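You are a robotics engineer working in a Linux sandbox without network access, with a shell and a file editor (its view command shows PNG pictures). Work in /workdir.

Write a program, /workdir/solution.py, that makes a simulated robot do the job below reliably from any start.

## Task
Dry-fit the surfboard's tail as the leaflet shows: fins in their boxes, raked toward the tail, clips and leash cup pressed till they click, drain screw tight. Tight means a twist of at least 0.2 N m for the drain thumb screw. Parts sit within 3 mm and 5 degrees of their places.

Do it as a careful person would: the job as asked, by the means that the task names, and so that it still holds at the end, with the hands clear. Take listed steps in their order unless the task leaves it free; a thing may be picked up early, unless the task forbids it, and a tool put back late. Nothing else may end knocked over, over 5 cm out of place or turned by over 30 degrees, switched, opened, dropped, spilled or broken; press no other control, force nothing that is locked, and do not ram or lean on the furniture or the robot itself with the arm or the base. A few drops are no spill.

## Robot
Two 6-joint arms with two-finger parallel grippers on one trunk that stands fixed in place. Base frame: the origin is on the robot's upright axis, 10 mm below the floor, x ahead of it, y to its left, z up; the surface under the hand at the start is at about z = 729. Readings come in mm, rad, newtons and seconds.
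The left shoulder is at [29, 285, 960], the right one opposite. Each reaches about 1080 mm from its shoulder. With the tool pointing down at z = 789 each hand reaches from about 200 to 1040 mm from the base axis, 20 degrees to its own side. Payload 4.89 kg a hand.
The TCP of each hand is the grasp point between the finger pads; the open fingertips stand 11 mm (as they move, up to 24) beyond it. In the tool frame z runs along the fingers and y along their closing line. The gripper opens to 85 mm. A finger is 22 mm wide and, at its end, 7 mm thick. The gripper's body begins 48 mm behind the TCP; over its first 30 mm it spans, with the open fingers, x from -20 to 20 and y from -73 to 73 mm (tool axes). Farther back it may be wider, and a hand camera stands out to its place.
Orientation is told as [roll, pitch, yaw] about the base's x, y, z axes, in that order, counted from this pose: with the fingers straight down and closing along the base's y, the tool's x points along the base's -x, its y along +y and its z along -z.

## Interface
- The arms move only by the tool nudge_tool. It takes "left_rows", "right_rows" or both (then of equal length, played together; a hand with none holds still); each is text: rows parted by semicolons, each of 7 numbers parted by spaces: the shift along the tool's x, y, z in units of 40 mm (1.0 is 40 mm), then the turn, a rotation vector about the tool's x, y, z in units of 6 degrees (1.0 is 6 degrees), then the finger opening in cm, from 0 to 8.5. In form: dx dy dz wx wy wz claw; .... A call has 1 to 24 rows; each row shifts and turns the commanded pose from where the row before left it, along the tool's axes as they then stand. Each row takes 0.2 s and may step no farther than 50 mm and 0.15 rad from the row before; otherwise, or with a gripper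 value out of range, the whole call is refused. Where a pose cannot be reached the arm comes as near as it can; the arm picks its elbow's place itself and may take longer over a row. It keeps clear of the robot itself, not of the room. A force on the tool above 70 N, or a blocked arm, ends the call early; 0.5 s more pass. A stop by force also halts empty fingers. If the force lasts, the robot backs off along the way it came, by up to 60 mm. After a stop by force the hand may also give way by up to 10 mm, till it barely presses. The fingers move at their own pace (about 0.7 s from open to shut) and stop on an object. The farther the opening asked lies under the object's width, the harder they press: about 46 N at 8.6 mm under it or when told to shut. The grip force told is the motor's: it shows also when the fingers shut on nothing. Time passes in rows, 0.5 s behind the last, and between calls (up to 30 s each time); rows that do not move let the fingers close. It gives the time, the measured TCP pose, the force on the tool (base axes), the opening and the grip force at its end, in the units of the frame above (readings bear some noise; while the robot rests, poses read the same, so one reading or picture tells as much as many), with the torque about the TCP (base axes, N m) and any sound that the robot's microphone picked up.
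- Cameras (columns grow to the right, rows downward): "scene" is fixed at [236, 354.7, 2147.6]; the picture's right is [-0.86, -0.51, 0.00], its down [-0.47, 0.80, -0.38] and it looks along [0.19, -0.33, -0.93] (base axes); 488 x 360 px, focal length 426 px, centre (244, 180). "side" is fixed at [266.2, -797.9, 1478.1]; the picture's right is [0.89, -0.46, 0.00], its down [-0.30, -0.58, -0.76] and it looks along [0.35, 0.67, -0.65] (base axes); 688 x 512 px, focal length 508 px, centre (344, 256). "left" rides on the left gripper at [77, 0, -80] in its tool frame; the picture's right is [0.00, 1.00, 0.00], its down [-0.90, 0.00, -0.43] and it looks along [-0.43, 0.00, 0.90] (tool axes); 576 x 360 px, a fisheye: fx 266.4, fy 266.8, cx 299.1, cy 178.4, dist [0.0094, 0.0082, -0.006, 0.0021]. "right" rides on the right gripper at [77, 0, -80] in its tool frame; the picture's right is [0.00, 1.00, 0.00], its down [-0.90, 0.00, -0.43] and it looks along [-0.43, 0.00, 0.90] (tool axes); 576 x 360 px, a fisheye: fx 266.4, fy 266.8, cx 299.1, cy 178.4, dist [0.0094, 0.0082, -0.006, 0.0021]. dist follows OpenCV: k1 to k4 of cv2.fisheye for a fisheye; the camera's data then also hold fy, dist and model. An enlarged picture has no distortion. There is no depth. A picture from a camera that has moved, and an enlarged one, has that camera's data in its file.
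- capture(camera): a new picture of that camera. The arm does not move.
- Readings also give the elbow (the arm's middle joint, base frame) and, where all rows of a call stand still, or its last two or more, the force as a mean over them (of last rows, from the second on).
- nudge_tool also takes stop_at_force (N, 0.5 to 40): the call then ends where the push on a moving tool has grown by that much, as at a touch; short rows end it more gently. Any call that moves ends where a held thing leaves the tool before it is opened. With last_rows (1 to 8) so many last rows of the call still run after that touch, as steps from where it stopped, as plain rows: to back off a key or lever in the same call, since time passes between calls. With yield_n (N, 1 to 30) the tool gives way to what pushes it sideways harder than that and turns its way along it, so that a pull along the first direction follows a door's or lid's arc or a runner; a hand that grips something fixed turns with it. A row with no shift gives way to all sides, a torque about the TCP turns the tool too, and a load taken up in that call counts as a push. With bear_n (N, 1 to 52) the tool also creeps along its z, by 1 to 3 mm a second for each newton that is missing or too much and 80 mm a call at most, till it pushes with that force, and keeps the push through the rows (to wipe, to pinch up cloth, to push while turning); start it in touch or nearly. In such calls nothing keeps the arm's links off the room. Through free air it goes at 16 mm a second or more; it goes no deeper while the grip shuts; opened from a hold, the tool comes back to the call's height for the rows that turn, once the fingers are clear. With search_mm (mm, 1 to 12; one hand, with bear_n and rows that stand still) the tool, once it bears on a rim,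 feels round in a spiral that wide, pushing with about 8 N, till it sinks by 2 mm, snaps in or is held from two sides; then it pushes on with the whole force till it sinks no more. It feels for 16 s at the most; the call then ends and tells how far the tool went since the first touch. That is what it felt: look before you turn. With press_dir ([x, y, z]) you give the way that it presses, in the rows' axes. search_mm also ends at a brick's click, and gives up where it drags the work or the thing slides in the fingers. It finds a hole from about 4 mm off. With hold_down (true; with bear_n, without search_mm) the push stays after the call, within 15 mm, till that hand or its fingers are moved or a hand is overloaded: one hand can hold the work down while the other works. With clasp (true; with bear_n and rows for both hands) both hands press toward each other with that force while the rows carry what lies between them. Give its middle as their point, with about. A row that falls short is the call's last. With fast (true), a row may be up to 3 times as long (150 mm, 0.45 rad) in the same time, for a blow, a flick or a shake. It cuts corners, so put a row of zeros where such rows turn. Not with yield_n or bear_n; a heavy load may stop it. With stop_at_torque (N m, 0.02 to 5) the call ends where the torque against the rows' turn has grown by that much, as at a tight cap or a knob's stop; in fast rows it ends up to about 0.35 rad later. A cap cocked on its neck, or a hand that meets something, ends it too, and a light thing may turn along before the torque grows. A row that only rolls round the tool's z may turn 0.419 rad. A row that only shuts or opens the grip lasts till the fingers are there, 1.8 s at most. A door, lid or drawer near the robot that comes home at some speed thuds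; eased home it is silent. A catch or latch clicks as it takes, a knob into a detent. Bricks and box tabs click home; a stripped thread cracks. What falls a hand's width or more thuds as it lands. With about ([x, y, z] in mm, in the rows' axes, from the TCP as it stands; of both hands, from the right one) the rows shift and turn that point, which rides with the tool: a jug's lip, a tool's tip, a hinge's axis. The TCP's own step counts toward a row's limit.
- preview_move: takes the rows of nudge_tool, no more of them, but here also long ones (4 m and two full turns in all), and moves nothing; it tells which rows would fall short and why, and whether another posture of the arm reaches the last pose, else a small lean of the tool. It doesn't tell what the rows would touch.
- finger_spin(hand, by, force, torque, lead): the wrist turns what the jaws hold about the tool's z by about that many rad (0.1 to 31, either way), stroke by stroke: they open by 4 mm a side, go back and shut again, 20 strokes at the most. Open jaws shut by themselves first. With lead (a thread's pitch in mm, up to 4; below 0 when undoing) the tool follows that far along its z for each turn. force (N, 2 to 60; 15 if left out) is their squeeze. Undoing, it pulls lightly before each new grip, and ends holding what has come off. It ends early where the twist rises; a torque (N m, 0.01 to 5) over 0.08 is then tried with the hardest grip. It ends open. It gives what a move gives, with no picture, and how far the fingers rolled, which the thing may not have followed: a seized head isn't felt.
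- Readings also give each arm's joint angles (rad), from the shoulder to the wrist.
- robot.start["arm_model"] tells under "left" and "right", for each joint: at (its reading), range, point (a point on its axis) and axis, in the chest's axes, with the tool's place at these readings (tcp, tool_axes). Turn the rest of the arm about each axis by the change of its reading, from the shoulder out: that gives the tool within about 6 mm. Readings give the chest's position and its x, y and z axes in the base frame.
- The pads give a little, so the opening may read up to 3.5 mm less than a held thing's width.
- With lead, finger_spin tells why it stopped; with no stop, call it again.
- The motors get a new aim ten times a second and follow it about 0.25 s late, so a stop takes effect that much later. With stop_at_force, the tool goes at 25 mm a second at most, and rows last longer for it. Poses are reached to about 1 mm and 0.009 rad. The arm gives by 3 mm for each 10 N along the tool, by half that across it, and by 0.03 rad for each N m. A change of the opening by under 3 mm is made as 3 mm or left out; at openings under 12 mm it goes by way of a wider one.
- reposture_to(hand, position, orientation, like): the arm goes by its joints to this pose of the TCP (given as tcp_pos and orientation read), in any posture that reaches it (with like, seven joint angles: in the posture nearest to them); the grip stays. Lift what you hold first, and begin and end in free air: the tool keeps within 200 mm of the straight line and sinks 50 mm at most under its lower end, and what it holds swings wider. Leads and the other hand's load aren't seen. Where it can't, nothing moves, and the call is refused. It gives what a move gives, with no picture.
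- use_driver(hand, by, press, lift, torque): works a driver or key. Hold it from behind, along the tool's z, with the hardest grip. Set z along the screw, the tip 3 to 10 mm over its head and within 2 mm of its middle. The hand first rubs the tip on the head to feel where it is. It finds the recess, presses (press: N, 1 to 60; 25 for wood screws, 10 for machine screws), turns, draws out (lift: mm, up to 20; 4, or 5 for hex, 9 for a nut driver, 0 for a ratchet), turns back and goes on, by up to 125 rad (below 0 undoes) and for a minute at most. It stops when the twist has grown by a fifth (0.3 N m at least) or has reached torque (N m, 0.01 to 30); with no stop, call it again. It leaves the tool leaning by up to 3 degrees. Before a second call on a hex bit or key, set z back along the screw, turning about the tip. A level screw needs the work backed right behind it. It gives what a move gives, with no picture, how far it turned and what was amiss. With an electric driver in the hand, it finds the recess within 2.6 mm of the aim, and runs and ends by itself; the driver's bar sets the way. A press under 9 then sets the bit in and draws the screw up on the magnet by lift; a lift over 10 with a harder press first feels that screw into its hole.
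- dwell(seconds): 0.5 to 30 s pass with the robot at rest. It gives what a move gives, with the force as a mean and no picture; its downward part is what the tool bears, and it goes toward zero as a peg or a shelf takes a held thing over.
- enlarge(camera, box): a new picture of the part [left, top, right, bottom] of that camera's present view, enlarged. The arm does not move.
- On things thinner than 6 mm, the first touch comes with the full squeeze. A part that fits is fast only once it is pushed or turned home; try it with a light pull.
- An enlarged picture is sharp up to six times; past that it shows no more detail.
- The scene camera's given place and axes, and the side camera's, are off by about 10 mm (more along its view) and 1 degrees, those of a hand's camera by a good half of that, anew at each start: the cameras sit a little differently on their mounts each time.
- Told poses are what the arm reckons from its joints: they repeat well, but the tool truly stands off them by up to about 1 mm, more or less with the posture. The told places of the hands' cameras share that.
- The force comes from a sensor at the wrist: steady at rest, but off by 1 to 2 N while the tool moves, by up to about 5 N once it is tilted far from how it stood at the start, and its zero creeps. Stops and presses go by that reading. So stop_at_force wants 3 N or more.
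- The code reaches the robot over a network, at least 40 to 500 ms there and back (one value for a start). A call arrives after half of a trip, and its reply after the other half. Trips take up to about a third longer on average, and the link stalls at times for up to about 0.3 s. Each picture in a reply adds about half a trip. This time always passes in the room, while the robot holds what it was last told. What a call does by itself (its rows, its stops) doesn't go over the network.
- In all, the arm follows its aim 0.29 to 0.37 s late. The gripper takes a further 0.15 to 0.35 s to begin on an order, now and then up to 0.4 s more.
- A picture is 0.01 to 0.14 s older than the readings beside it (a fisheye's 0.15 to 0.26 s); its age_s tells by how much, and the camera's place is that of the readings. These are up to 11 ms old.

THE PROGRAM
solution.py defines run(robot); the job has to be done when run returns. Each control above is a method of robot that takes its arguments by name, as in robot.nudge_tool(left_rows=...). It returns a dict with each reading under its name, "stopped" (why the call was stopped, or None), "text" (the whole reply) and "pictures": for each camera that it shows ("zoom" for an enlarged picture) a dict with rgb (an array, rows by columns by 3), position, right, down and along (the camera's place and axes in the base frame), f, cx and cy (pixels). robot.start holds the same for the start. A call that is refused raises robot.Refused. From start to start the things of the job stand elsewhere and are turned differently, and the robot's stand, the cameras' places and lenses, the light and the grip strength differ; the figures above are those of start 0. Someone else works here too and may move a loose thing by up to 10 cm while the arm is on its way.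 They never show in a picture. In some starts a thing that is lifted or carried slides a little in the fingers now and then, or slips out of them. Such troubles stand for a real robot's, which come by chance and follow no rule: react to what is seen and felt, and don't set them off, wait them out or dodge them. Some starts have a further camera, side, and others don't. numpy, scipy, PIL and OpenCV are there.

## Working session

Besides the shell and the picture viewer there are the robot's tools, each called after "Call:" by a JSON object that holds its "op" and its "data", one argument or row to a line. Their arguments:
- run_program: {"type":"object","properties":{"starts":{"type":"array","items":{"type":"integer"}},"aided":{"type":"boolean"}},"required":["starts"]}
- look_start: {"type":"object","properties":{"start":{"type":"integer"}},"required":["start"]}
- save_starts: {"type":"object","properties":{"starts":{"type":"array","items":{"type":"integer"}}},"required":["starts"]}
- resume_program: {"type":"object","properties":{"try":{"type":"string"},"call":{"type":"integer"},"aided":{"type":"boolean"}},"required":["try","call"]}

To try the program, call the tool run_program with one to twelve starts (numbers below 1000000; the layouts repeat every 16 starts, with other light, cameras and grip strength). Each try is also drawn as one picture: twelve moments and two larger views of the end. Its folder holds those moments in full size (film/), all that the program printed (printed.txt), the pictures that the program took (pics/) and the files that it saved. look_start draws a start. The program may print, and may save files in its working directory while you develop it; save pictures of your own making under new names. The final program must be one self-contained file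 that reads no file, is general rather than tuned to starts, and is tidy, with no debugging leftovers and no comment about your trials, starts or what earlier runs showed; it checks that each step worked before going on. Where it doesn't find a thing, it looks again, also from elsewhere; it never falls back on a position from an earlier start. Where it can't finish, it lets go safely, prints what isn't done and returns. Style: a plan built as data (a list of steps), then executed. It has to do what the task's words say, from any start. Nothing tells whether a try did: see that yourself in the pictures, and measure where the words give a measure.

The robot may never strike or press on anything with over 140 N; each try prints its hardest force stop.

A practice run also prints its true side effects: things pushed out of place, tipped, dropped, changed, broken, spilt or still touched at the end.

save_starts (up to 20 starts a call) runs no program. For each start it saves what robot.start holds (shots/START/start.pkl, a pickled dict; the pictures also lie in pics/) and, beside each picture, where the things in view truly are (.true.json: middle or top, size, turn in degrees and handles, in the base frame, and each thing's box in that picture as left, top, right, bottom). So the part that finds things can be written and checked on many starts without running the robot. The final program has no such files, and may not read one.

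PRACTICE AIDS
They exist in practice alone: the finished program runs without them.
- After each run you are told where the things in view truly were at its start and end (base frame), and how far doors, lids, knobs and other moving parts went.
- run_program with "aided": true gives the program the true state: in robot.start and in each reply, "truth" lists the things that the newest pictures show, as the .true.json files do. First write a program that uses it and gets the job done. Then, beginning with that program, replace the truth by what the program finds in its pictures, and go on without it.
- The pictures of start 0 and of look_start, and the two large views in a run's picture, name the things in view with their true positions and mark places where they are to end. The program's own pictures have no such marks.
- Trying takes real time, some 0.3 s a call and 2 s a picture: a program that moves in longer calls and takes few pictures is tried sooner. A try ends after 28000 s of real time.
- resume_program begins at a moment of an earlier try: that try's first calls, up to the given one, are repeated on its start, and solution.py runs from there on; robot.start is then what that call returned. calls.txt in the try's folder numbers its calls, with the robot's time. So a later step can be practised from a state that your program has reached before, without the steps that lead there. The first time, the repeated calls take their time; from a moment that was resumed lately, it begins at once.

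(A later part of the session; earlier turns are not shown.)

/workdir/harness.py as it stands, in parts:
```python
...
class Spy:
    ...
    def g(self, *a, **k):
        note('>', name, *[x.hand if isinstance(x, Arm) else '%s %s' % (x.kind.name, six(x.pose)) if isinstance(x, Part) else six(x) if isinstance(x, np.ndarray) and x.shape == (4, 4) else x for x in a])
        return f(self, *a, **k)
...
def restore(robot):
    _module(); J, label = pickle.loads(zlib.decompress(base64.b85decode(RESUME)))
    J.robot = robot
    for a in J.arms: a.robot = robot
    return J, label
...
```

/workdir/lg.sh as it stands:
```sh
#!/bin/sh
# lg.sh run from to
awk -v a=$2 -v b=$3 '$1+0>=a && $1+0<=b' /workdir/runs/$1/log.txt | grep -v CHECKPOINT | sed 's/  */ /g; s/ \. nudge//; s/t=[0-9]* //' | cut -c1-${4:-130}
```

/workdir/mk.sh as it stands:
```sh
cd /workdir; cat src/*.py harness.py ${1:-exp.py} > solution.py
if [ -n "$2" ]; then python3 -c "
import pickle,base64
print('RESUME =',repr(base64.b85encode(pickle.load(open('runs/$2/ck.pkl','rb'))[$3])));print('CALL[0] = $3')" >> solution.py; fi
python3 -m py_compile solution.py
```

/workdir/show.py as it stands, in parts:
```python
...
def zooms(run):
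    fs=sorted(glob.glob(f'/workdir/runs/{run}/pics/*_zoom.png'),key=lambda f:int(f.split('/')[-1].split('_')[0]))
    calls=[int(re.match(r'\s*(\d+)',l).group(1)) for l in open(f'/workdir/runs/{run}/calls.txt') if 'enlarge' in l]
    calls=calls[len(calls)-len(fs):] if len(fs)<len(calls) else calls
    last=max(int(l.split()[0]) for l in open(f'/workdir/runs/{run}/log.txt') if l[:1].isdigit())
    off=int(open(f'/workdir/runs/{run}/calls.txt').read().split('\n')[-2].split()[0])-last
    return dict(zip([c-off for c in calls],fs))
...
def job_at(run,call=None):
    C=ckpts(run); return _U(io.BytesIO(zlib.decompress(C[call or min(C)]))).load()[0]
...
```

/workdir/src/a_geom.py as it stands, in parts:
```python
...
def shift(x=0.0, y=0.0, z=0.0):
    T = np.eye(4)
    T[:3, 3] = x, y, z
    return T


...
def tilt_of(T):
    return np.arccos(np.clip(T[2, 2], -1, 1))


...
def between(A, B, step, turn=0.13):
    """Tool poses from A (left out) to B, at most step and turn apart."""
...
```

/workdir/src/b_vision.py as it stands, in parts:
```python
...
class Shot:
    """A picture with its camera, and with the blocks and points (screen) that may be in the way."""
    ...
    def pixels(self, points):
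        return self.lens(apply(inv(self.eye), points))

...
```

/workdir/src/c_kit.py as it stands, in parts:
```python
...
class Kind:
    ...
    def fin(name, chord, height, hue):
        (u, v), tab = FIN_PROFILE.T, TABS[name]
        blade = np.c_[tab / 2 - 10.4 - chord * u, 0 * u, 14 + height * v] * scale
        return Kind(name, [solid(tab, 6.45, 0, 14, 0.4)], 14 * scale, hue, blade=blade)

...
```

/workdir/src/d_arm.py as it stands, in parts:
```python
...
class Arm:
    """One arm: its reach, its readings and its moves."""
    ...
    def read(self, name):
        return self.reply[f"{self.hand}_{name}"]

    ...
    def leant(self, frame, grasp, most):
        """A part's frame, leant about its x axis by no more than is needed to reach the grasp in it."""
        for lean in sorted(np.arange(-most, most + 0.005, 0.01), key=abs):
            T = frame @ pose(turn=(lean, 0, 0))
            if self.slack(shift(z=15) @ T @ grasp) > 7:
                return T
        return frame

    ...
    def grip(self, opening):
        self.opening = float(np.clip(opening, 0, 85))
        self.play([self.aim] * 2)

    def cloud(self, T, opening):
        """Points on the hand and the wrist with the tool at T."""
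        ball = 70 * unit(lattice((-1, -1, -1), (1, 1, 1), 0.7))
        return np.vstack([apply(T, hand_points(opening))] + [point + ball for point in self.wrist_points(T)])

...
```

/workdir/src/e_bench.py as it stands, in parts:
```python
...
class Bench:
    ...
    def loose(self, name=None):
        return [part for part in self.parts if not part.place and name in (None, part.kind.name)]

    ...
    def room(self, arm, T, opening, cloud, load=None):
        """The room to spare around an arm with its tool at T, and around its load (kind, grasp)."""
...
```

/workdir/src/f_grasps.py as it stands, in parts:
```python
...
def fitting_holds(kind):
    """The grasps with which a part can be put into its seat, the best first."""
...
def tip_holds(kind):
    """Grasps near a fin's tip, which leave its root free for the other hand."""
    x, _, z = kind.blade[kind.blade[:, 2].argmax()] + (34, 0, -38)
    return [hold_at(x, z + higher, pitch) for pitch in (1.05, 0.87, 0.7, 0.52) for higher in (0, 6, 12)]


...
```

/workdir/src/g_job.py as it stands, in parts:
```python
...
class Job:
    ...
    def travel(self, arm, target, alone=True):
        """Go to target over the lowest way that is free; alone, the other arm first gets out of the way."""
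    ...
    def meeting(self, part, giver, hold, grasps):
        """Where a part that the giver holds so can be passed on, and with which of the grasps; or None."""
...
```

Call:
{"op": "run_program", "data": {
  "starts": [2,3,4,5,9,10,11,12]
}}

```text
start 2: the program ran to its end; ended at 869 s after 367 calls; force stops 0; side effects: none; picture: runs/030_start2/film.png
truly, at the start (base frame, mm): long fin box middle [860.0, -38.0, 739.0], turned -90.0 degrees; keel fin middle [1000.0, -284.0, 820.0], turned 89.0 degrees; short fin box middle [716.0, 65.0, 739.0], turned -99.0 degrees; small side fin middle [799.0, -281.0, 792.0], turned 89.0 degrees; short fin box middle [980.0, 18.0, 739.0], turned -93.0 degrees; small side fin middle [849.0, -282.0, 792.0], turned 89.0 degrees; medium fin box middle [913.0, -15.0, 739.0], turned -88.0 degrees; large side fin middle [899.0, -284.0, 801.0], turned 89.0 degrees; medium fin box middle [804.0, -45.0, 739.0], turned -80.0 degrees; large side fin middle [949.0, -285.0, 801.0], turned 89.0 degrees; drain collar middle [592.0, 108.0, 739.0], turned -93.0 degrees; lock clip middle [639.0, -346.0, 749.0], turned -97.0 degrees; lock clip middle [645.0, -299.0, 749.0], turned -97.0 degrees; lock clip middle [651.0, -251.0, 749.0], turned -97.0 degrees; lock clip middle [658.0, -203.0, 749.0], turned -97.0 degrees; lock clip middle [664.0, -156.0, 749.0], turned -97.0 degrees
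truly, at the end (base frame, mm): long fin box middle [784.0, 313.0, 797.0], turned -85.0 degrees; keel fin middle [787.0, 287.0, 874.0], turned 95.0 degrees; short fin box middle [679.0, 290.0, 797.0], turned -85.0 degrees; small side fin middle [792.0, -283.0, 791.0], turned 90.0 degrees; short fin box middle [890.0, 307.0, 797.0], turned -85.0 degrees; small side fin middle [855.0, -283.0, 791.0], turned 90.0 degrees; medium fin box middle [931.0, 460.0, 797.0], turned -85.0 degrees; large side fin middle [891.0, -284.0, 801.0], turned 90.0 degrees; medium fin box middle [615.0, 434.0, 797.0], turned -85.0 degrees; large side fin middle [963.0, -297.0, 755.0], turned 66.0 degrees; drain collar middle [770.0, 485.0, 797.0], turned -107.0 degrees; lock clip middle [639.0, -346.0, 749.0], turned -97.0 degrees; lock clip middle [645.0, -299.0, 749.0], turned -97.0 degrees; lock clip middle [651.0, -251.0, 749.0], turned -97.0 degrees; lock clip middle [658.0, -203.0, 749.0], turned -97.0 degrees; lock clip middle [664.0, -156.0, 749.0], turned -97.0 degrees
329 11 the fingers did not close on the large fin
336 11 the fingers did not close on the large fin
343 11 the fingers did not close on the large fin
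351 11 the fingers did not close on the large fin
358 11 the fingers did not close on the large fin
365 11 the fingers did not close on the large fin
FAILED ('fit', 'large fin', 'front right', 'inspect')

start 3: the program ran to its end; ended at 1469 s after 618 calls; force stops 0; side effects: none; picture: runs/030_start3/film.png
truly, at the start (base frame, mm): long fin box middle [724.0, 12.0, 724.0], turned -91.0 degrees; keel fin middle [852.0, -210.0, 810.0], turned 101.0 degrees; short fin box middle [563.0, 4.0, 724.0], turned -79.0 degrees; small side fin middle [641.0, -250.0, 780.0], turned 101.0 degrees; short fin box middle [837.0, 15.0, 724.0], turned -81.0 degrees; small side fin middle [694.0, -240.0, 780.0], turned 101.0 degrees; medium fin box middle [785.0, 25.0, 724.0], turned -83.0 degrees; large side fin middle [747.0, -231.0, 790.0], turned 101.0 degrees; medium fin box middle [660.0, -30.0, 724.0], turned -85.0 degrees; large side fin middle [800.0, -221.0, 790.0], turned 101.0 degrees; drain collar middle [458.0, 240.0, 724.0], turned -69.0 degrees; lock clip middle [523.0, -268.0, 734.0], turned -82.0 degrees; lock clip middle [516.0, -216.0, 734.0], turned -82.0 degrees; lock clip middle [508.0, -165.0, 734.0], turned -82.0 degrees; lock clip middle [500.0, -114.0, 734.0], turned -82.0 degrees; lock clip middle [493.0, -63.0, 734.0], turned -82.0 degrees
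truly, at the end (base frame, mm): long fin box middle [640.0, 341.0, 786.0], turned -84.0 degrees; keel fin middle [643.0, 313.0, 869.0], turned 97.0 degrees; short fin box middle [528.0, 312.0, 786.0], turned -84.0 degrees; small side fin middle [532.0, 284.0, 839.0], turned 96.0 degrees; short fin box middle [755.0, 338.0, 786.0], turned -84.0 degrees; small side fin middle [758.0, 310.0, 839.0], turned 96.0 degrees; medium fin box middle [793.0, 504.0, 786.0], turned -83.0 degrees; large side fin middle [458.0, 435.0, 849.0], turned 97.0 degrees; medium fin box middle [454.0, 466.0, 786.0], turned -83.0 degrees; large side fin middle [797.0, 474.0, 849.0], turned 97.0 degrees; drain collar middle [619.0, 526.0, 786.0], turned -123.0 degrees; lock clip middle [632.0, 414.0, 800.0], turned -84.0 degrees; lock clip middle [749.0, 385.0, 800.0], turned -83.0 degrees; lock clip middle [523.0, 360.0, 800.0], turned -83.0 degrees; lock clip middle [787.0, 561.0, 800.0], turned -83.0 degrees; lock clip middle [448.0, 523.0, 800.0], turned -83.0 degrees
48 2 the fingers met something on their way to the short box
248 9 the seat for the screw is not clear
257 9 the seat for the screw is not clear
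277 9 the screw is not where it was
572 18 the seat for the clip is not clear
DONE

start 4: the program ran to its end; ended at 1433 s after 625 calls; force stops 0; side effects: none; picture: runs/030_start4/film.png
truly, at the start (base frame, mm): long fin box middle [741.0, 55.0, 732.0], turned -78.0 degrees; keel fin middle [828.0, -173.0, 811.0], turned 110.0 degrees; short fin box middle [584.0, -9.0, 732.0], turned -82.0 degrees; small side fin middle [643.0, -240.0, 783.0], turned 110.0 degrees; short fin box middle [857.0, 41.0, 732.0], turned -100.0 degrees; small side fin middle [689.0, -224.0, 783.0], turned 110.0 degrees; medium fin box middle [795.0, 47.0, 732.0], turned -83.0 degrees; large side fin middle [736.0, -208.0, 793.0], turned 110.0 degrees; medium fin box middle [659.0, 66.0, 732.0], turned -74.0 degrees; large side fin middle [782.0, -191.0, 793.0], turned 110.0 degrees; drain collar middle [491.0, 236.0, 732.0], turned -56.0 degrees; lock clip middle [517.0, -217.0, 741.0], turned -91.0 degrees; lock clip middle [517.0, -169.0, 741.0], turned -91.0 degrees; lock clip middle [518.0, -122.0, 741.0], turned -91.0 degrees; lock clip middle [518.0, -75.0, 741.0], turned -91.0 degrees; lock clip middle [519.0, -27.0, 741.0], turned -91.0 degrees
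truly, at the end (base frame, mm): long fin box middle [648.0, 363.0, 789.0], turned -83.0 degrees; keel fin middle [652.0, 337.0, 865.0], turned 97.0 degrees; short fin box middle [547.0, 337.0, 789.0], turned -83.0 degrees; small side fin middle [551.0, 310.0, 837.0], turned 97.0 degrees; short fin box middle [753.0, 363.0, 789.0], turned -83.0 degrees; small side fin middle [757.0, 336.0, 837.0], turned 98.0 degrees; medium fin box middle [787.0, 515.0, 789.0], turned -83.0 degrees; large side fin middle [481.0, 448.0, 847.0], turned 98.0 degrees; medium fin box middle [477.0, 476.0, 789.0], turned -83.0 degrees; large side fin middle [790.0, 488.0, 847.0], turned 98.0 degrees; drain collar middle [627.0, 533.0, 789.0], turned -136.0 degrees; lock clip middle [640.0, 430.0, 802.0], turned -83.0 degrees; lock clip middle [748.0, 406.0, 802.0], turned -83.0 degrees; lock clip middle [541.0, 380.0, 802.0], turned -82.0 degrees; lock clip middle [780.0, 567.0, 802.0], turned -82.0 degrees; lock clip middle [470.0, 528.0, 802.0], turned -82.0 degrees
DONE

start 5: the program ran to its end; ended at 1581 s after 717 calls; force stops 0; side effects: none; picture: runs/030_start5/film.png
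truly, at the start (base frame, mm): long fin box middle [740.0, 2.0, 734.0], turned -91.0 degrees; keel fin middle [803.0, -270.0, 812.0], turned 97.0 degrees; short fin box middle [559.0, -26.0, 734.0], turned -103.0 degrees; small side fin middle [609.0, -294.0, 785.0], turned 97.0 degrees; short fin box middle [844.0, -81.0, 734.0], turned -94.0 degrees; small side fin middle [657.0, -289.0, 785.0], turned 97.0 degrees; medium fin box middle [783.0, -77.0, 734.0], turned -91.0 degrees; large side fin middle [706.0, -284.0, 794.0], turned 97.0 degrees; medium fin box middle [664.0, -50.0, 734.0], turned -100.0 degrees; large side fin middle [755.0, -278.0, 794.0], turned 97.0 degrees; drain collar middle [445.0, 186.0, 734.0], turned -97.0 degrees; lock clip middle [446.0, -341.0, 743.0], turned -95.0 degrees; lock clip middle [451.0, -294.0, 743.0], turned -95.0 degrees; lock clip middle [455.0, -247.0, 743.0], turned -95.0 degrees; lock clip middle [459.0, -200.0, 743.0], turned -95.0 degrees; lock clip middle [463.0, -153.0, 743.0], turned -95.0 degrees
truly, at the end (base frame, mm): long fin box middle [683.0, 257.0, 790.0], turned -91.0 degrees; keel fin middle [683.0, 231.0, 866.0], turned 89.0 degrees; short fin box middle [579.0, 245.0, 790.0], turned -91.0 degrees; small side fin middle [579.0, 219.0, 839.0], turned 89.0 degrees; short fin box middle [787.0, 241.0, 790.0], turned -91.0 degrees; small side fin middle [787.0, 215.0, 839.0], turned 89.0 degrees; medium fin box middle [842.0, 387.0, 790.0], turned -91.0 degrees; large side fin middle [529.0, 365.0, 848.0], turned 89.0 degrees; medium fin box middle [530.0, 393.0, 790.0], turned -91.0 degrees; large side fin middle [841.0, 359.0, 848.0], turned 89.0 degrees; drain collar middle [686.0, 427.0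, 790.0], turned -91.0 degrees; lock clip middle [684.0, 324.0, 803.0], turned -91.0 degrees; lock clip middle [787.0, 284.0, 803.0], turned -90.0 degrees; lock clip middle [580.0, 288.0, 803.0], turned -91.0 degrees; lock clip middle [842.0, 439.0, 803.0], turned -91.0 degrees; lock clip middle [531.0, 445.0, 803.0], turned -91.0 degrees
DONE

start 9: the program ran to its end; ended at 1377 s after 614 calls; force stops 0; side effects: none; picture: runs/030_start9/film.png
truly, at the start (base frame, mm): long fin box middle [723.0, -133.0, 725.0], turned -87.0 degrees; keel fin middle [834.0, -376.0, 811.0], turned 83.0 degrees; short fin box middle [600.0, -156.0, 725.0], turned -94.0 degrees; small side fin middle [620.0, -349.0, 781.0], turned 83.0 degrees; short fin box middle [851.0, -106.0, 725.0], turned -104.0 degrees; small side fin middle [673.0, -355.0, 781.0], turned 83.0 degrees; medium fin box middle [784.0, -108.0, 725.0], turned -90.0 degrees; large side fin middle [727.0, -364.0, 791.0], turned 83.0 degrees; medium fin box middle [658.0, -88.0, 725.0], turned -98.0 degrees; large side fin middle [780.0, -370.0, 791.0], turned 83.0 degrees; drain collar middle [531.0, 16.0, 725.0], turned -125.0 degrees; lock clip middle [495.0, -419.0, 735.0], turned -96.0 degrees; lock clip middle [501.0, -367.0, 735.0], turned -96.0 degrees; lock clip middle [507.0, -316.0, 735.0], turned -96.0 degrees; lock clip middle [512.0, -264.0, 735.0], turned -96.0 degrees; lock clip middle [518.0, -213.0, 735.0], turned -96.0 degrees
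truly, at the end (base frame, mm): long fin box middle [695.0, 215.0, 787.0], turned -93.0 degrees; keel fin middle [694.0, 187.0, 870.0], turned 87.0 degrees; short fin box middle [581.0, 205.0, 787.0], turned -93.0 degrees; small side fin middle [579.0, 176.0, 840.0], turned 87.0 degrees; short fin box middle [808.0, 195.0, 787.0], turned 88.0 degrees; small side fin middle [807.0, 166.0, 840.0], turned 88.0 degrees; medium fin box middle [872.0, 352.0, 787.0], turned -93.0 degrees; large side fin middle [530.0, 338.0, 850.0], turned 87.0 degrees; medium fin box middle [531.0, 368.0, 787.0], turned -93.0 degrees; large side fin middle [871.0, 322.0, 850.0], turned 87.0 degrees; drain collar middle [703.0, 401.0, 787.0], turned 147.0 degrees; lock clip middle [698.0, 289.0, 801.0], turned -93.0 degrees; lock clip middle [810.0, 242.0, 801.0], turned 87.0 degrees; lock clip middle [583.0, 253.0, 801.0], turned 88.0 degrees; lock clip middle [875.0, 410.0, 801.0], turned -93.0 degrees; lock clip middle [534.0, 426.0, 801.0], turned -92.0 degrees
DONE

start 10: the program ran to its end; ended at 1354 s after 509 calls; force stops 0; side effects: none; picture: runs/030_start10/film.png
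truly, at the start (base frame, mm): long fin box middle [721.0, -88.0, 727.0], turned -95.0 degrees; keel fin middle [756.0, -442.0, 814.0], turned 68.0 degrees; short fin box middle [583.0, -153.0, 727.0], turned -100.0 degrees; small side fin middle [554.0, -363.0, 784.0], turned 68.0 degrees; short fin box middle [826.0, -186.0, 727.0], turned -96.0 degrees; small side fin middle [605.0, -383.0, 784.0], turned 68.0 degrees; medium fin box middle [770.0, -163.0, 727.0], turned -95.0 degrees; large side fin middle [655.0, -404.0, 794.0], turned 68.0 degrees; medium fin box middle [647.0, -160.0, 727.0], turned -106.0 degrees; large side fin middle [705.0, -424.0, 794.0], turned 68.0 degrees; drain collar middle [483.0, -5.0, 727.0], turned -93.0 degrees; lock clip middle [456.0, -384.0, 737.0], turned -103.0 degrees; lock clip middle [467.0, -333.0, 737.0], turned -103.0 degrees; lock clip middle [479.0, -282.0, 737.0], turned -103.0 degrees; lock clip middle [490.0, -231.0, 737.0], turned -103.0 degrees; lock clip middle [502.0, -180.0, 737.0], turned -103.0 degrees
truly, at the end (base frame, mm): long fin box middle [712.0, 168.0, 790.0], turned -99.0 degrees; keel fin middle [708.0, 139.0, 874.0], turned 81.0 degrees; short fin box middle [597.0, 171.0, 790.0], turned -99.0 degrees; small side fin middle [554.0, -363.0, 784.0], turned 68.0 degrees; short fin box middle [823.0, 135.0, 790.0], turned 81.0 degrees; small side fin middle [766.0, 177.0, 801.0], turned 125.0 degrees; medium fin box middle [905.0, 286.0, 790.0], turned -99.0 degrees; large side fin middle [560.0, 309.0, 854.0], turned 81.0 degrees; medium fin box middle [565.0, 339.0, 790.0], turned -99.0 degrees; large side fin middle [900.0, 255.0, 854.0], turned 81.0 degrees; drain collar middle [742.0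, 353.0, 790.0], turned -76.0 degrees; lock clip middle [456.0, -384.0, 737.0], turned -103.0 degrees; lock clip middle [467.0, -333.0, 737.0], turned -103.0 degrees; lock clip middle [479.0, -282.0, 737.0], turned -103.0 degrees; lock clip middle [490.0, -231.0, 737.0], turned -103.0 degrees; lock clip middle [502.0, -180.0, 737.0], turned -103.0 degrees
125 4 the left arm was held up: stopped in row 9 (left hand): the 
279 9 the screw is not where it was
499 13 the left arm was held up: stopped in row 17 (left hand): the
507 13 the small fin cannot be taken where it lies
507 13 the small fin cannot be taken where it lies
507 13 the small fin cannot be taken where it lies
507 13 the small fin cannot be taken where it lies
507 13 the small fin cannot be taken where it lies
FAILED ('fit', 'small fin', 'rear right', 'inspect')

start 11: the program ran to its end; ended at 1379 s after 620 calls; force stops 0; side effects: none; picture: runs/030_start11/film.png
truly, at the start (base frame, mm): long fin box middle [719.0, 121.0, 737.0], turned -71.0 degrees; keel fin middle [852.0, -140.0, 817.0], turned 103.0 degrees; short fin box middle [590.0, 88.0, 737.0], turned -85.0 degrees; small side fin middle [656.0, -186.0, 789.0], turned 103.0 degrees; short fin box middle [841.0, 86.0, 737.0], turned -76.0 degrees; small side fin middle [705.0, -175.0, 789.0], turned 103.0 degrees; medium fin box middle [786.0, 90.0, 737.0], turned -81.0 degrees; large side fin middle [755.0, -164.0, 799.0], turned 103.0 degrees; medium fin box middle [654.0, 79.0, 737.0], turned -82.0 degrees; large side fin middle [804.0, -153.0, 799.0], turned 103.0 degrees; drain collar middle [560.0, 195.0, 737.0], turned -60.0 degrees; lock clip middle [527.0, -211.0, 746.0], turned -92.0 degrees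; lock clip middle [528.0, -163.0, 746.0], turned -92.0 degrees; lock clip middle [529.0, -114.0, 746.0], turned -92.0 degrees; lock clip middle [531.0, -66.0, 746.0], turned -92.0 degrees; lock clip middle [532.0, -18.0, 746.0], turned -92.0 degrees
truly, at the end (base frame, mm): long fin box middle [601.0, 409.0, 795.0], turned -76.0 degrees; keel fin middle [607.0, 383.0, 872.0], turned 104.0 degrees; short fin box middle [500.0, 370.0, 795.0], turned -77.0 degrees; small side fin middle [507.0, 343.0, 844.0], turned 103.0 degrees; short fin box middle [708.0, 420.0, 795.0], turned -76.0 degrees; small side fin middle [714.0, 394.0, 844.0], turned 104.0 degrees; medium fin box middle [724.0, 579.0, 795.0], turned -76.0 degrees; large side fin middle [421.0, 476.0, 854.0], turned 104.0 degrees; medium fin box middle [414.0, 504.0, 795.0], turned -76.0 degrees; large side fin middle [731.0, 551.0, 854.0], turned 104.0 degrees; lock clip middle [584.0, 476.0, 808.0], turned -76.0 degrees; lock clip middle [697.0, 463.0, 808.0], turned -76.0 degrees; lock clip middle [490.0, 413.0, 808.0], turned -76.0 degrees; lock clip middle [711.0, 631.0, 808.0], turned -77.0 degrees; lock clip middle [401.0, 556.0, 808.0], turned -76.0 degrees; leash cup middle [634.0, 272.0, 795.0], turned -74.0 degrees
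DONE

start 12: the program ran to its end; ended at 1534 s after 595 calls; force stops 0; side effects: none; picture: runs/030_start12/film.png
truly, at the start (base frame, mm): long fin box middle [743.0, 114.0, 722.0], turned -82.0 degrees; keel fin middle [926.0, -148.0, 805.0], turned 93.0 degrees; short fin box middle [594.0, 131.0, 722.0], turned -70.0 degrees; small side fin middle [720.0, -160.0, 776.0], turned 93.0 degrees; short fin box middle [874.0, 117.0, 722.0], turned -78.0 degrees; small side fin middle [772.0, -158.0, 776.0], turned 93.0 degrees; medium fin box middle [796.0, 167.0, 722.0], turned -68.0 degrees; large side fin middle [823.0, -156.0, 786.0], turned 93.0 degrees; medium fin box middle [680.0, 84.0, 722.0], turned -82.0 degrees; large side fin middle [875.0, -153.0, 786.0], turned 93.0 degrees; drain collar middle [424.0, 284.0, 722.0], turned -62.0 degrees; lock clip middle [551.0, -207.0, 732.0], turned -86.0 degrees; lock clip middle [547.0, -158.0, 732.0], turned -86.0 degrees; lock clip middle [544.0, -108.0, 732.0], turned -86.0 degrees; lock clip middle [541.0, -58.0, 732.0], turned -86.0 degrees; lock clip middle [537.0, -9.0, 732.0], turned -86.0 degrees
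truly, at the end (base frame, mm): long fin box middle [632.0, 422.0, 782.0], turned -77.0 degrees; keel fin middle [638.0, 395.0, 862.0], turned 103.0 degrees; short fin box middle [529.0, 383.0, 782.0], turned -77.0 degrees; small side fin middle [535.0, 356.0, 833.0], turned 103.0 degrees; short fin box middle [742.0, 431.0, 782.0], turned -77.0 degrees; small side fin middle [748.0, 404.0, 833.0], turned 103.0 degrees; medium fin box middle [761.0, 594.0, 782.0], turned -77.0 degrees; large side fin middle [448.0, 493.0, 843.0], turned 103.0 degrees; medium fin box middle [441.0, 521.0, 782.0], turned -77.0 degrees; large side fin middle [768.0, 565.0, 843.0], turned 103.0 degrees; drain collar middle [593.0, 596.0, 782.0], turned -67.0 degrees; lock clip middle [616.0, 490.0, 796.0], turned -77.0 degrees; lock clip middle [732.0, 476.0, 796.0], turned -77.0 degrees; lock clip middle [519.0, 427.0, 796.0], turned -76.0 degrees; lock clip middle [749.0, 648.0, 796.0], turned -77.0 degrees; lock clip middle [429.0, 575.0, 796.0], turned -77.0 degrees
DONE
```

```bash
cd /workdir; grep -n "STEP 10" runs/030_start2/log.txt | head -1; awk '/STEP 10/{f=1} f' runs/030_start2/log.txt | grep -v CHECK | sed 's/  */ /g; s/ \. nudge//; s/t=[0-9]* //' | head -16;  sh lg.sh 030_start2 320 329; python3 -c "
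exec(open('show.py').read())
Z=zooms('030_start2'); print([c for c in Z if 275<c<330]); print([c for c in zooms('030_start10') if c>495])"; sh lg.sh 030_start10 496 507 200
```

```text
348:282 STEP 10 ('fit', 'keel', 'middle', 'inspect')
282 STEP 10 ('fit', 'keel', 'middle', 'inspect')
282 > draw_fin keel [1001.33 -257.11 740.94 | -6 5 1554]
283 l [ 400. 679.2 1121.3] F [-0.6 -0.1 -0.9] w 0.0 
284 l [ 400.1 680.5 1120.1] F [-0.3 0.1 -1. ] w 0.0 
285 r [ 901.2 -262.5 997.1] F [ 0.3 0.3 -0.3] w 85.2 
286 fit look_at 0.87 [-1.19 0.00 0.63 | -1 2 -1]
286 fit look_at 0.90 [0.20 -0.43 -0.41 | 0 2 -1]
287 r [ 976. -343.7 946.9] F [-1.6 1.4 0. ] w 78.4 
288 r stop=6 [ 983.8 -343.1 878.1] F [-1.5 1. -0.2] w 78.4 
289 r [ 984.1 -344.2 880.3] F [1.2 0.6 5.7] w 6.5 
290 r [ 981.6 -344.2 894. ] F [-1.2 1.1 -1.3] w 3.1 
291 r [ 981.8 -345.4 897.7] F [-1.1 1.3 -1. ] w 3.1 
291 > hand_over right [700.00 -150.00 777.96 | 18 -19 1568] [7.15 -0.00 60.88 | -3123 0 345]
292 r [ 699.8 -239.1 913.7] F [-1. 1.3 -0.2] w 3.1 
293 r [ 700.5 -241.2 913.1] F [-1. 1.2 -0.8] w 3.1 
294 l [676.7 -61.5 929.2] F [-1. -0.3 -1.4] w 30.1 
320 fit inspect 0.95 [0.52 0.00 0.67 | -3 -0 -1]
320 STEP 11 ('fit', 'large fin', 'front right', 'inspect')
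320 > draw_fin large fin [949.86 -256.29 741.41 | -4 7 1553]
321 l [ 400.9 680.5 1119. ] F [-0.6 0.1 -1. ] w 85.2 
322 r [ 899.5 -262.2 998.5] F [ 0.2 -0.1 -0.5] w 85.2 
323 r [ 900. -263.2 997.7] F [-0.1 0.3 0.1] w 85.2 
324 fit look_at 0.70 [-0.26 -1.08 0.57 | 1 -7 17]
324 fit look_at 0.79 [0.10 0.57 -0.97 | 3 4 -2]
325 r [ 948.3 -337. 908.2] F [-1.5 1.7 0.3] w 27.6 
326 r stop=6 [ 948.3 -335.8 838.7] F [-1.3 1.2 0.8] w 27.6 
327 r [ 948.3 -335.7 838.8] F [-1.2 1.2 0.6] w 0.0 
328 r [ 948.3 -335.8 838.8] F [-1.3 1.3 1. ] w 27.9 
329 r [ 949. -337. 908.2] F [-1.3 1.3 0.6] w 27.9 
329 SETBACK the fingers did not close on the large fin
329 STEP 11 ('fit', 'large fin', 'front right', 'inspect')
329 > draw_fin large fin [949.60 -256.53 742.33 | -9 1 1570]
[286, 303, 308, 309, 320, 324]
[497, 503, 505, 507]
496 r [ 625.1 -209.2 934. ] F [ 1.2 -1.1 -0.5] w 85.0 
497 GAUGE 0.82 [-0.44 1.60 3.14 | -5 -15 13]
497 > insert rear right
498 r [ 400.3 -679.3 1120.1] F [ 0.3 -0.2 -0.4] w 85.0 
499 l [774.6 139.3 885.5] F [1.1 0.5 0.5] w 0.0 the held thing left the tool {'heard': 'thud'}
499 SETBACK the left arm was held up: stopped in row 17 (left hand): the held thing left the tool; the commanded pose is now the measured one
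500 l [774.8 139.1 885.5] F [0.9 0.1 0. ] w 0.0 
501 l [774.8 139.1 885.5] F [ 0.8 0.3 -0.4] w 16.1 
501 STEP 13 ('fit', 'small fin', 'rear right', 'inspect')
501 > seek small fin [775.04 142.74 828.66 | 4 5 1414]
502 l [795.4 123. 991. ] F [ 0.1 0.1 -0.4] w 85.0 
504 l [829.9 229.8 923.1] F [-0.1 -0.2 -0.4] w 85.0 
506 l [756.5 136.7 941.9] F [0.5 0.3 0.2] w 85.0 
507 SEEK small fin 0.77 [793.88 233.53 803.12 | -888 -1673 1627] ['0.89', '0.27', '0.25', '0.24', '0.23', '0.21', '0.13', '0.08', '0.07']
507 SETBACK the small fin cannot be taken where it lies
507 STEP 13 ('fit', 'small fin', 'rear right', 'inspect')
507 SETBACK the small fin cannot be taken where it lies
507 STEP 13 ('fit', 'small fin', 'rear right', 'inspect')
507 SETBACK the small fin cannot be taken where it lies
507 STEP 13 ('fit', 'small fin', 'rear right', 'inspect')
507 SETBACK the small fin cannot be taken where it lies
507 STEP 13 ('fit', 'small fin', 'rear right', 'inspect')
507 SETBACK the small fin cannot be taken where it lies
```

```bash
cd /workdir && python3 show.py 030_start2 286 324 030_start10 503 505
```

```text
(no output)
```

View /workdir/v/m.png

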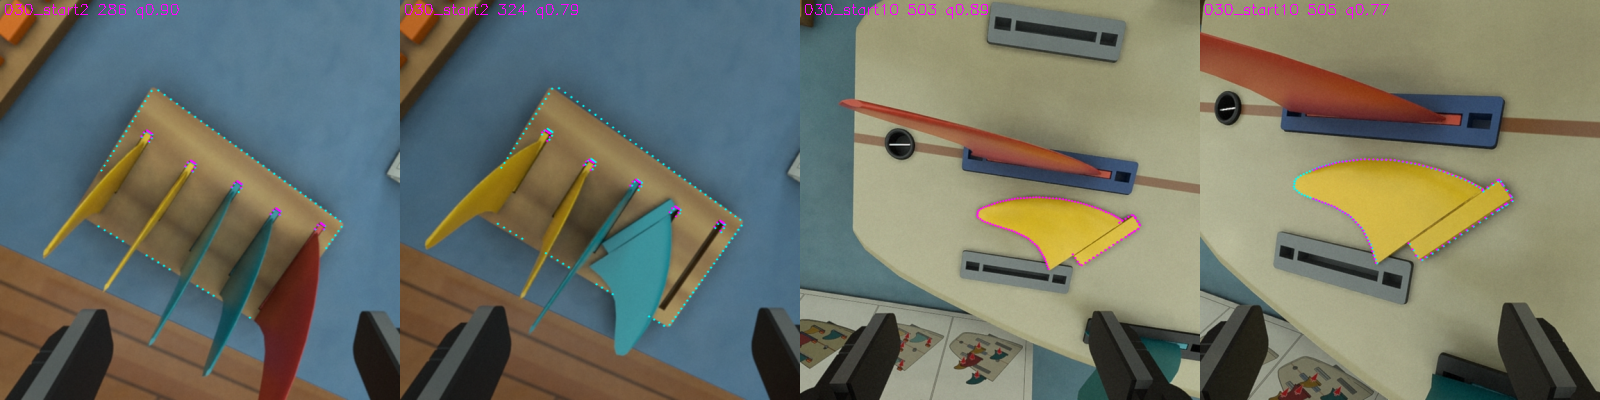

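```bash
cd /workdir && cat >> harness.py <<'EOF'
SNAPS = []
def snap(robot, point, radius=150, cam=None):
    """a picture from a fixed camera, for the developer"""
    robot = getattr(robot, '_r', robot); CALL[0] += 1
    if not SNAPS:
        try: p = robot.capture(camera=cam or 'side')['pictures']
        except Exception: p = robot.capture(camera='scene')['pictures']
        SNAPS.append(next(iter(p.items()))); CALL[0] += 1
    cam, p = SNAPS[0]; sh = Shot(p, np.eye(4)); c = sh.pixels(np.array(point, float)); r = int(max(20, radius * sh.focal[0] / np.linalg.norm(sh.eye[:3, 3] - point)))
    l, t = (int(v) for v in np.clip(c - r, 0, sh.size - 2 * r))
    im = cv2.resize(robot.enlarge(camera=cam, box=[l, t, l + 2 * r, t + 2 * r])['pictures']['zoom']['rgb'], (380, 380), interpolation=cv2.INTER_AREA)
    cv2.putText(im, str(CALL[0]), (3, 14), 0, .5, (255, 0, 255)); SNAPS.append(im)
    ims = SNAPS[1:] + [0 * im] * (-len(SNAPS[1:]) % 4 if len(SNAPS) > 5 else 0)
    cv2.imwrite('snaps.png', np.vstack([np.hstack(ims[i:i + 4]) for i in range(0, len(ims), 4)])[..., ::-1])
EOF
sed -n '290,296p' runs/030_start2/calls.txt | cut -c1-260; cat > /tmp/t.py <<'EOF'
exec(open('/workdir/show.py').read())
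J=job_at('030_start2',282); b=J.bench; a=J.helper; fin=b.loose('keel')[0]; k=fin.kind; cl=b.cloud(fin)
print([ (round(g[2,0],2),round(tilt_of(a.leant(fin.pose,g,.13)),2)) for g in tip_holds(k)])
EOF
python3 /tmp/t.py; ls runs/030_start2/film runs/030_start2/pics | head -30 | tr '\n' ' '; ls runs/030_start2/pics | wc -l
```

```text
290 660.4 s nudge_tool
291 661.7 s nudge_tool
292 666.2 s nudge_tool
293 667.4 s nudge_tool
294 674.4 s nudge_tool
295 676.9 s nudge_tool
296 682.4 s nudge_tool
[(np.float64(0.87), np.float64(0.01)), (np.float64(0.87), np.float64(0.01)), (np.float64(0.87), np.float64(0.01)), (np.float64(0.76), np.float64(0.11)), (np.float64(0.76), np.float64(0.11)), (np.float64(0.76), np.float64(0.11)), (np.float64(0.64), np.float64(0.1)), (np.float64(0.64), np.float64(0.1)), (np.float64(0.64), np.float64(0.1)), (np.float64(0.5), np.float64(0.1)), (np.float64(0.5), np.float64(0.1)), (np.float64(0.5), np.float64(0.1))]
runs/030_start2/film: 00_0s.png 01_27s.png 02_77s.png 03_106s.png 04_137s.png 05_175s.png 06_245s.png 07_314s.png 08_390s.png 09_488s.png 10_774s.png 11_869s.png  runs/030_start2/pics: 000_left.json 000_left.png 000_right.json 000_right.png 000_scene.json 000_scene.png 000_side.json 000_side.png 004_zoom.json 004_zoom.png 006_zoom.json 006_zoom.png 010_zoom.json 010_zoom.png 013_zoom.json 124
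```

```bash
cd /workdir && cat > /tmp/t.py <<'EOF'
exec(open('/workdir/show.py').read())
J=job_at('030_start2',282); b=J.bench; a=J.helper; fin=b.loose('keel')[0]; k=fin.kind; cl=b.cloud(fin)
g=tip_holds(k)[5]; L=a.leant(fin.pose,g,.13); a.aim=L@shift(z=20)@g; a.part=fin; a.grasp=g; print(a.aim[:3,3])
J.fitter.reply=dict(J.fitter.reply,left_tcp_pos=[400,680,1120],left_orientation=[0,0,0]); J.fitter.aim=J.fitter.pose; a.reply=dict(a.reply,right_width=3); a.opening=0
def move(self,*targets,**kw):
    P=[T for A,B in zip((self.aim,)+targets,targets) for T in between(A,B,25)]
    for T in P[:14]: print(T[:3,3].round(), '%.0f'%b.room(a,T,3,cl,(k,g)))
Arm.move=move
T,_=J.meeting(fin,a,g,fitting_holds(k)); J.travel(a,T@g)
EOF
python3 /tmp/t.py
```

```text
[ 981.26 -344.82  908.56]
[ 976. -345.  933.] 30
[ 972. -346.  957.] 29
[ 967. -346.  981.] 27
[ 962. -346. 1005.] 25
[ 957. -347. 1029.] 28
[ 957. -347. 1029.] 28
[ 941. -340. 1029.] 18
[ 925. -334. 1029.] 20
[ 909. -327. 1029.] 27
[ 893. -321. 1029.] 18
[ 877. -314. 1029.] 21
[ 861. -308. 1029.] 33
[ 845. -301. 1029.] 49
[ 829. -295. 1029.] 65
```

```bash
cd /workdir && cat > /tmp/x.py <<'EOF'
def run(robot):
    R=Spy(robot); J,_=restore(R); a=J.helper; a.reply=robot.start; a.aim=a.pose; a.opening=78
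    P=(920,-280,790); snap(R,P,130); a.grip(0); print(a.read('wrist_torque')); snap(R,P,130)
    for i in range(4):
        a.move(shift(-.5,0,5)@a.aim,step=5); print(a.read('tcp_pos'),a.read('contact_force'),a.read('wrist_torque'),a.width)
        if i%2: snap(R,P,130)
EOF
sh mk.sh /tmp/x.py 030_start2 282 && echo ok
```

```text
ok
```

Call:
{"op": "resume_program", "data": {
  "try": "030_start2",
  "call": 288
}}

```text
start 2: the program ran to its end; ended at 663 s after 12 calls; force stops 0; side effects: tail fin0 is still touched; picture: runs/031_start2/film.png
truly, at the start (base frame, mm): long fin box middle [860.0, -38.0, 739.0], turned -90.0 degrees; keel fin middle [1000.0, -284.0, 820.0], turned 89.0 degrees; short fin box middle [716.0, 65.0, 739.0], turned -99.0 degrees; small side fin middle [799.0, -281.0, 792.0], turned 89.0 degrees; short fin box middle [980.0, 18.0, 739.0], turned -93.0 degrees; small side fin middle [849.0, -282.0, 792.0], turned 89.0 degrees; medium fin box middle [913.0, -15.0, 739.0], turned -88.0 degrees; large side fin middle [899.0, -284.0, 801.0], turned 89.0 degrees; medium fin box middle [804.0, -45.0, 739.0], turned -80.0 degrees; large side fin middle [949.0, -285.0, 801.0], turned 89.0 degrees; drain collar middle [592.0, 108.0, 739.0], turned -93.0 degrees; lock clip middle [639.0, -346.0, 749.0], turned -97.0 degrees; lock clip middle [645.0, -299.0, 749.0], turned -97.0 degrees; lock clip middle [651.0, -251.0, 749.0], turned -97.0 degrees; lock clip middle [658.0, -203.0, 749.0], turned -97.0 degrees; lock clip middle [664.0, -156.0, 749.0], turned -97.0 degrees
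truly, at the end (base frame, mm): long fin box middle [784.0, 313.0, 797.0], turned -85.0 degrees; keel fin middle [991.0, -282.0, 840.0], turned 90.0 degrees; short fin box middle [679.0, 290.0, 797.0], turned -85.0 degrees; small side fin middle [808.0, -283.0, 791.0], turned 90.0 degrees; short fin box middle [890.0, 307.0, 797.0], turned -85.0 degrees; small side fin middle [858.0, -283.0, 791.0], turned 90.0 degrees; medium fin box middle [931.0, 460.0, 797.0], turned -85.0 degrees; large side fin middle [910.0, -285.0, 801.0], turned 90.0 degrees; medium fin box middle [615.0, 434.0, 797.0], turned -85.0 degrees; large side fin middle [943.0, -284.0, 801.0], turned 90.0 degrees; drain collar middle [770.0, 485.0, 797.0], turned -107.0 degrees; lock clip middle [639.0, -346.0, 749.0], turned -97.0 degrees; lock clip middle [645.0, -299.0, 749.0], turned -97.0 degrees; lock clip middle [651.0, -251.0, 749.0], turned -97.0 degrees; lock clip middle [658.0, -203.0, 749.0], turned -97.0 degrees; lock clip middle [664.0, -156.0, 749.0], turned -97.0 degrees
[-0.13, -0.69, 0.26]
[983.3, -342.9, 884.1] [-1.7, 0.2, -1.4] [-0.29, -0.13, -0.13] 3.1
[983.6, -343.3, 889.0] [-1.4, 0.9, -0.8] [-0.27, -0.12, -0.13] 3.1
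[983.0, -343.2, 894.1] [-1.3, 1.4, -0.6] [-0.23, -0.11, -0.08] 3.1
[982.6, -343.0, 899.0] [-0.9, 1.4, -1.1] [-0.19, -0.09, -0.04] 3.1
```

View /workdir/runs/031_start2/snaps.png

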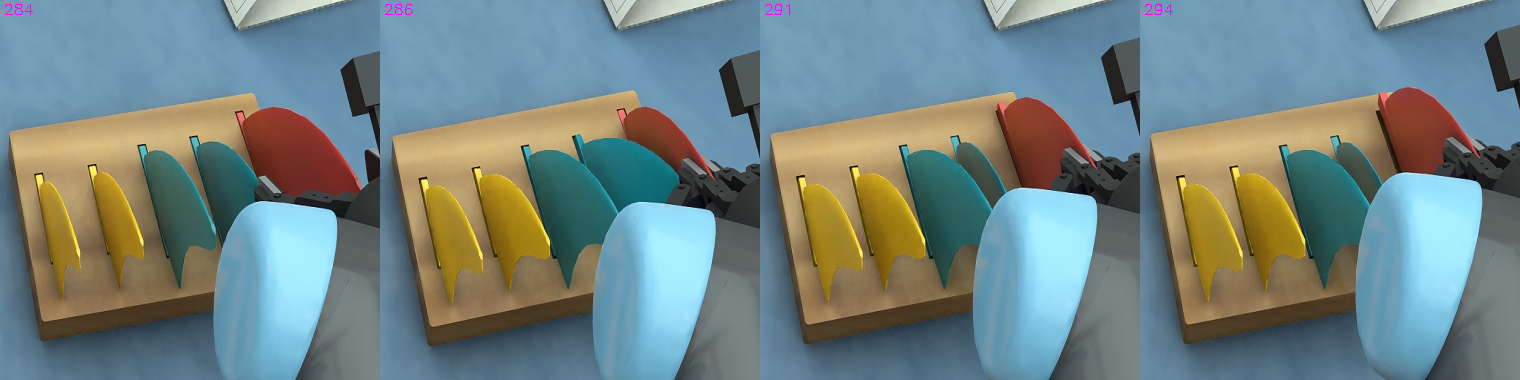

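```bash
cd /workdir && sh lg.sh 030_start3 42 50 150 | head -14; sh lg.sh 030_start3 236 290 150 | grep -v ' [lr] \['; sh lg.sh 030_start10 275 283 150 | grep -v ' [lr] \[' ; python3 show.py 030_start3 45 248 277 572
```

```text
42 r [ 400.3 -680. 1120.1] F [ 0.3 0.4 -0.1] w 85.1 
43 l [562.5 2.1 812.6] F [ 0.5 -0.4 0.8] w 39.1 
44 l [562.7 4.3 810.6] F [ 0.5 -0.6 0.5] w 39.1 
45 fit look_at 0.92 [-0.14 -0.47 -0.21 | -4 -1 0]
46 l [562.8 3.3 770.4] F [ 0.6 -0.5 0.6] w 39.1 
47 l stop=6 [562.9 3.1 758.8] F [ 0.2 -0.4 1.6] w 39.1 TOUCH 
48 l [562.9 3.3 769.7] F [ 1. -0.5 0.4] w 39.1 
48 SETBACK the fingers met something on their way to the short box
48 STEP 2 ('fit', 'short box', 'rear left', 'press')
48 > survey [562.52 2.84 724.01]
49 l [611.5 2.3 984.2] F [ 0.6 -0.3 1.1] w 84.7 
50 > pick left short box [586.69 -50.53 711.94 | -2 2 1768] [0.00 0.00 38.81 | 3142 -0 0] 39.008986894085254
237 STEP 9 ('fit', 'screw', 'drain', 'tighten')
237 > pick left screw [483.23 -8.62 719.96 | 6 4 2466] [0.00 0.00 40.87 | 2902 1202 0] 35.49463504608893
239 fit look_at 0.93 [0.56 0.98 -0.03 | 0 0 482]
242 l stop=6 [484.3 -7.1 760.6] F [ 0.3 -0.7 0.6] w 35.1 
244 > insert drain
247 fit look_in_hand 0.96 [-0.11 0.16 -0.06 | 0 6 -0]
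247 HAND 0.96 [-0.11 0.16 -0.06 | 0 6 -0]
248 fit sight_seat 0.36 [-0.10 -0.31 0.05 | -0 0 -0]
248 SETBACK the seat for the screw is not clear
249 STEP 9 ('fit', 'screw', 'drain', 'tighten')
253 GAUGE 0.90 [-0.07 0.94 -0.43 | -5 29 -0]
253 > insert drain
256 fit look_in_hand 0.96 [0.27 -0.35 0.45 | 1 11 -0]
256 HAND 0.96 [0.27 -0.35 0.45 | 1 11 -0]
257 fit sight_seat 0.48 [-0.21 -0.67 0.06 | -0 0 -0]
257 SETBACK the seat for the screw is not clear
258 STEP 9 ('fit', 'screw', 'drain', 'tighten')
258 > set_down left
261 l stop=4 [665.2 -61.2 752.7] F [ 0.5 -0.5 1.3] w 27.6 TOUCH 
263 > seek screw [665.68 -61.86 711.88 | -1 -1 1572]
272 SEEK screw 0.94 [666.47 -61.75 711.57 | -9 -17 -0] ['0.97', '0.79']
272 > pick left screw [666.47 -61.75 711.57 | -9 -17 -0] [0.00 0.00 40.87 | 1202 2902 0] 35.49463504608893
277 fit look_at 0.28 [-0.89 -0.02 0.67 | 0 0 -281]
277 SETBACK the screw is not where it was
277 STEP 9 ('fit', 'screw', 'drain', 'tighten')
277 > seek screw [666.47 -61.75 711.57 | -9 -17 -0]
286 SEEK screw 0.86 [665.85 -63.41 711.73 | -80 58 1107] ['0.97', '0.56']
286 > pick left screw [665.85 -63.41 711.73 | -80 58 1107] [-2.87 -2.87 41.88 | -2834 -1174 -241] 35.49463504608893
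275 PROUD -0.9
277 STEP 9 ('fit', 'screw', 'drain', 'tighten')
277 > pick left screw [514.48 -123.97 723.43 | -2 6 1088] [0.00 0.00 41.07 | 2221 2221 0] 35.41385141110521
279 fit look_at 0.43 [-0.71 -1.03 -0.11 | 1 0 1848]
279 SETBACK the screw is not where it was
279 STEP 9 ('fit', 'screw', 'drain', 'tighten')
279 > survey [ 514.53 -123.91 736.96]
```

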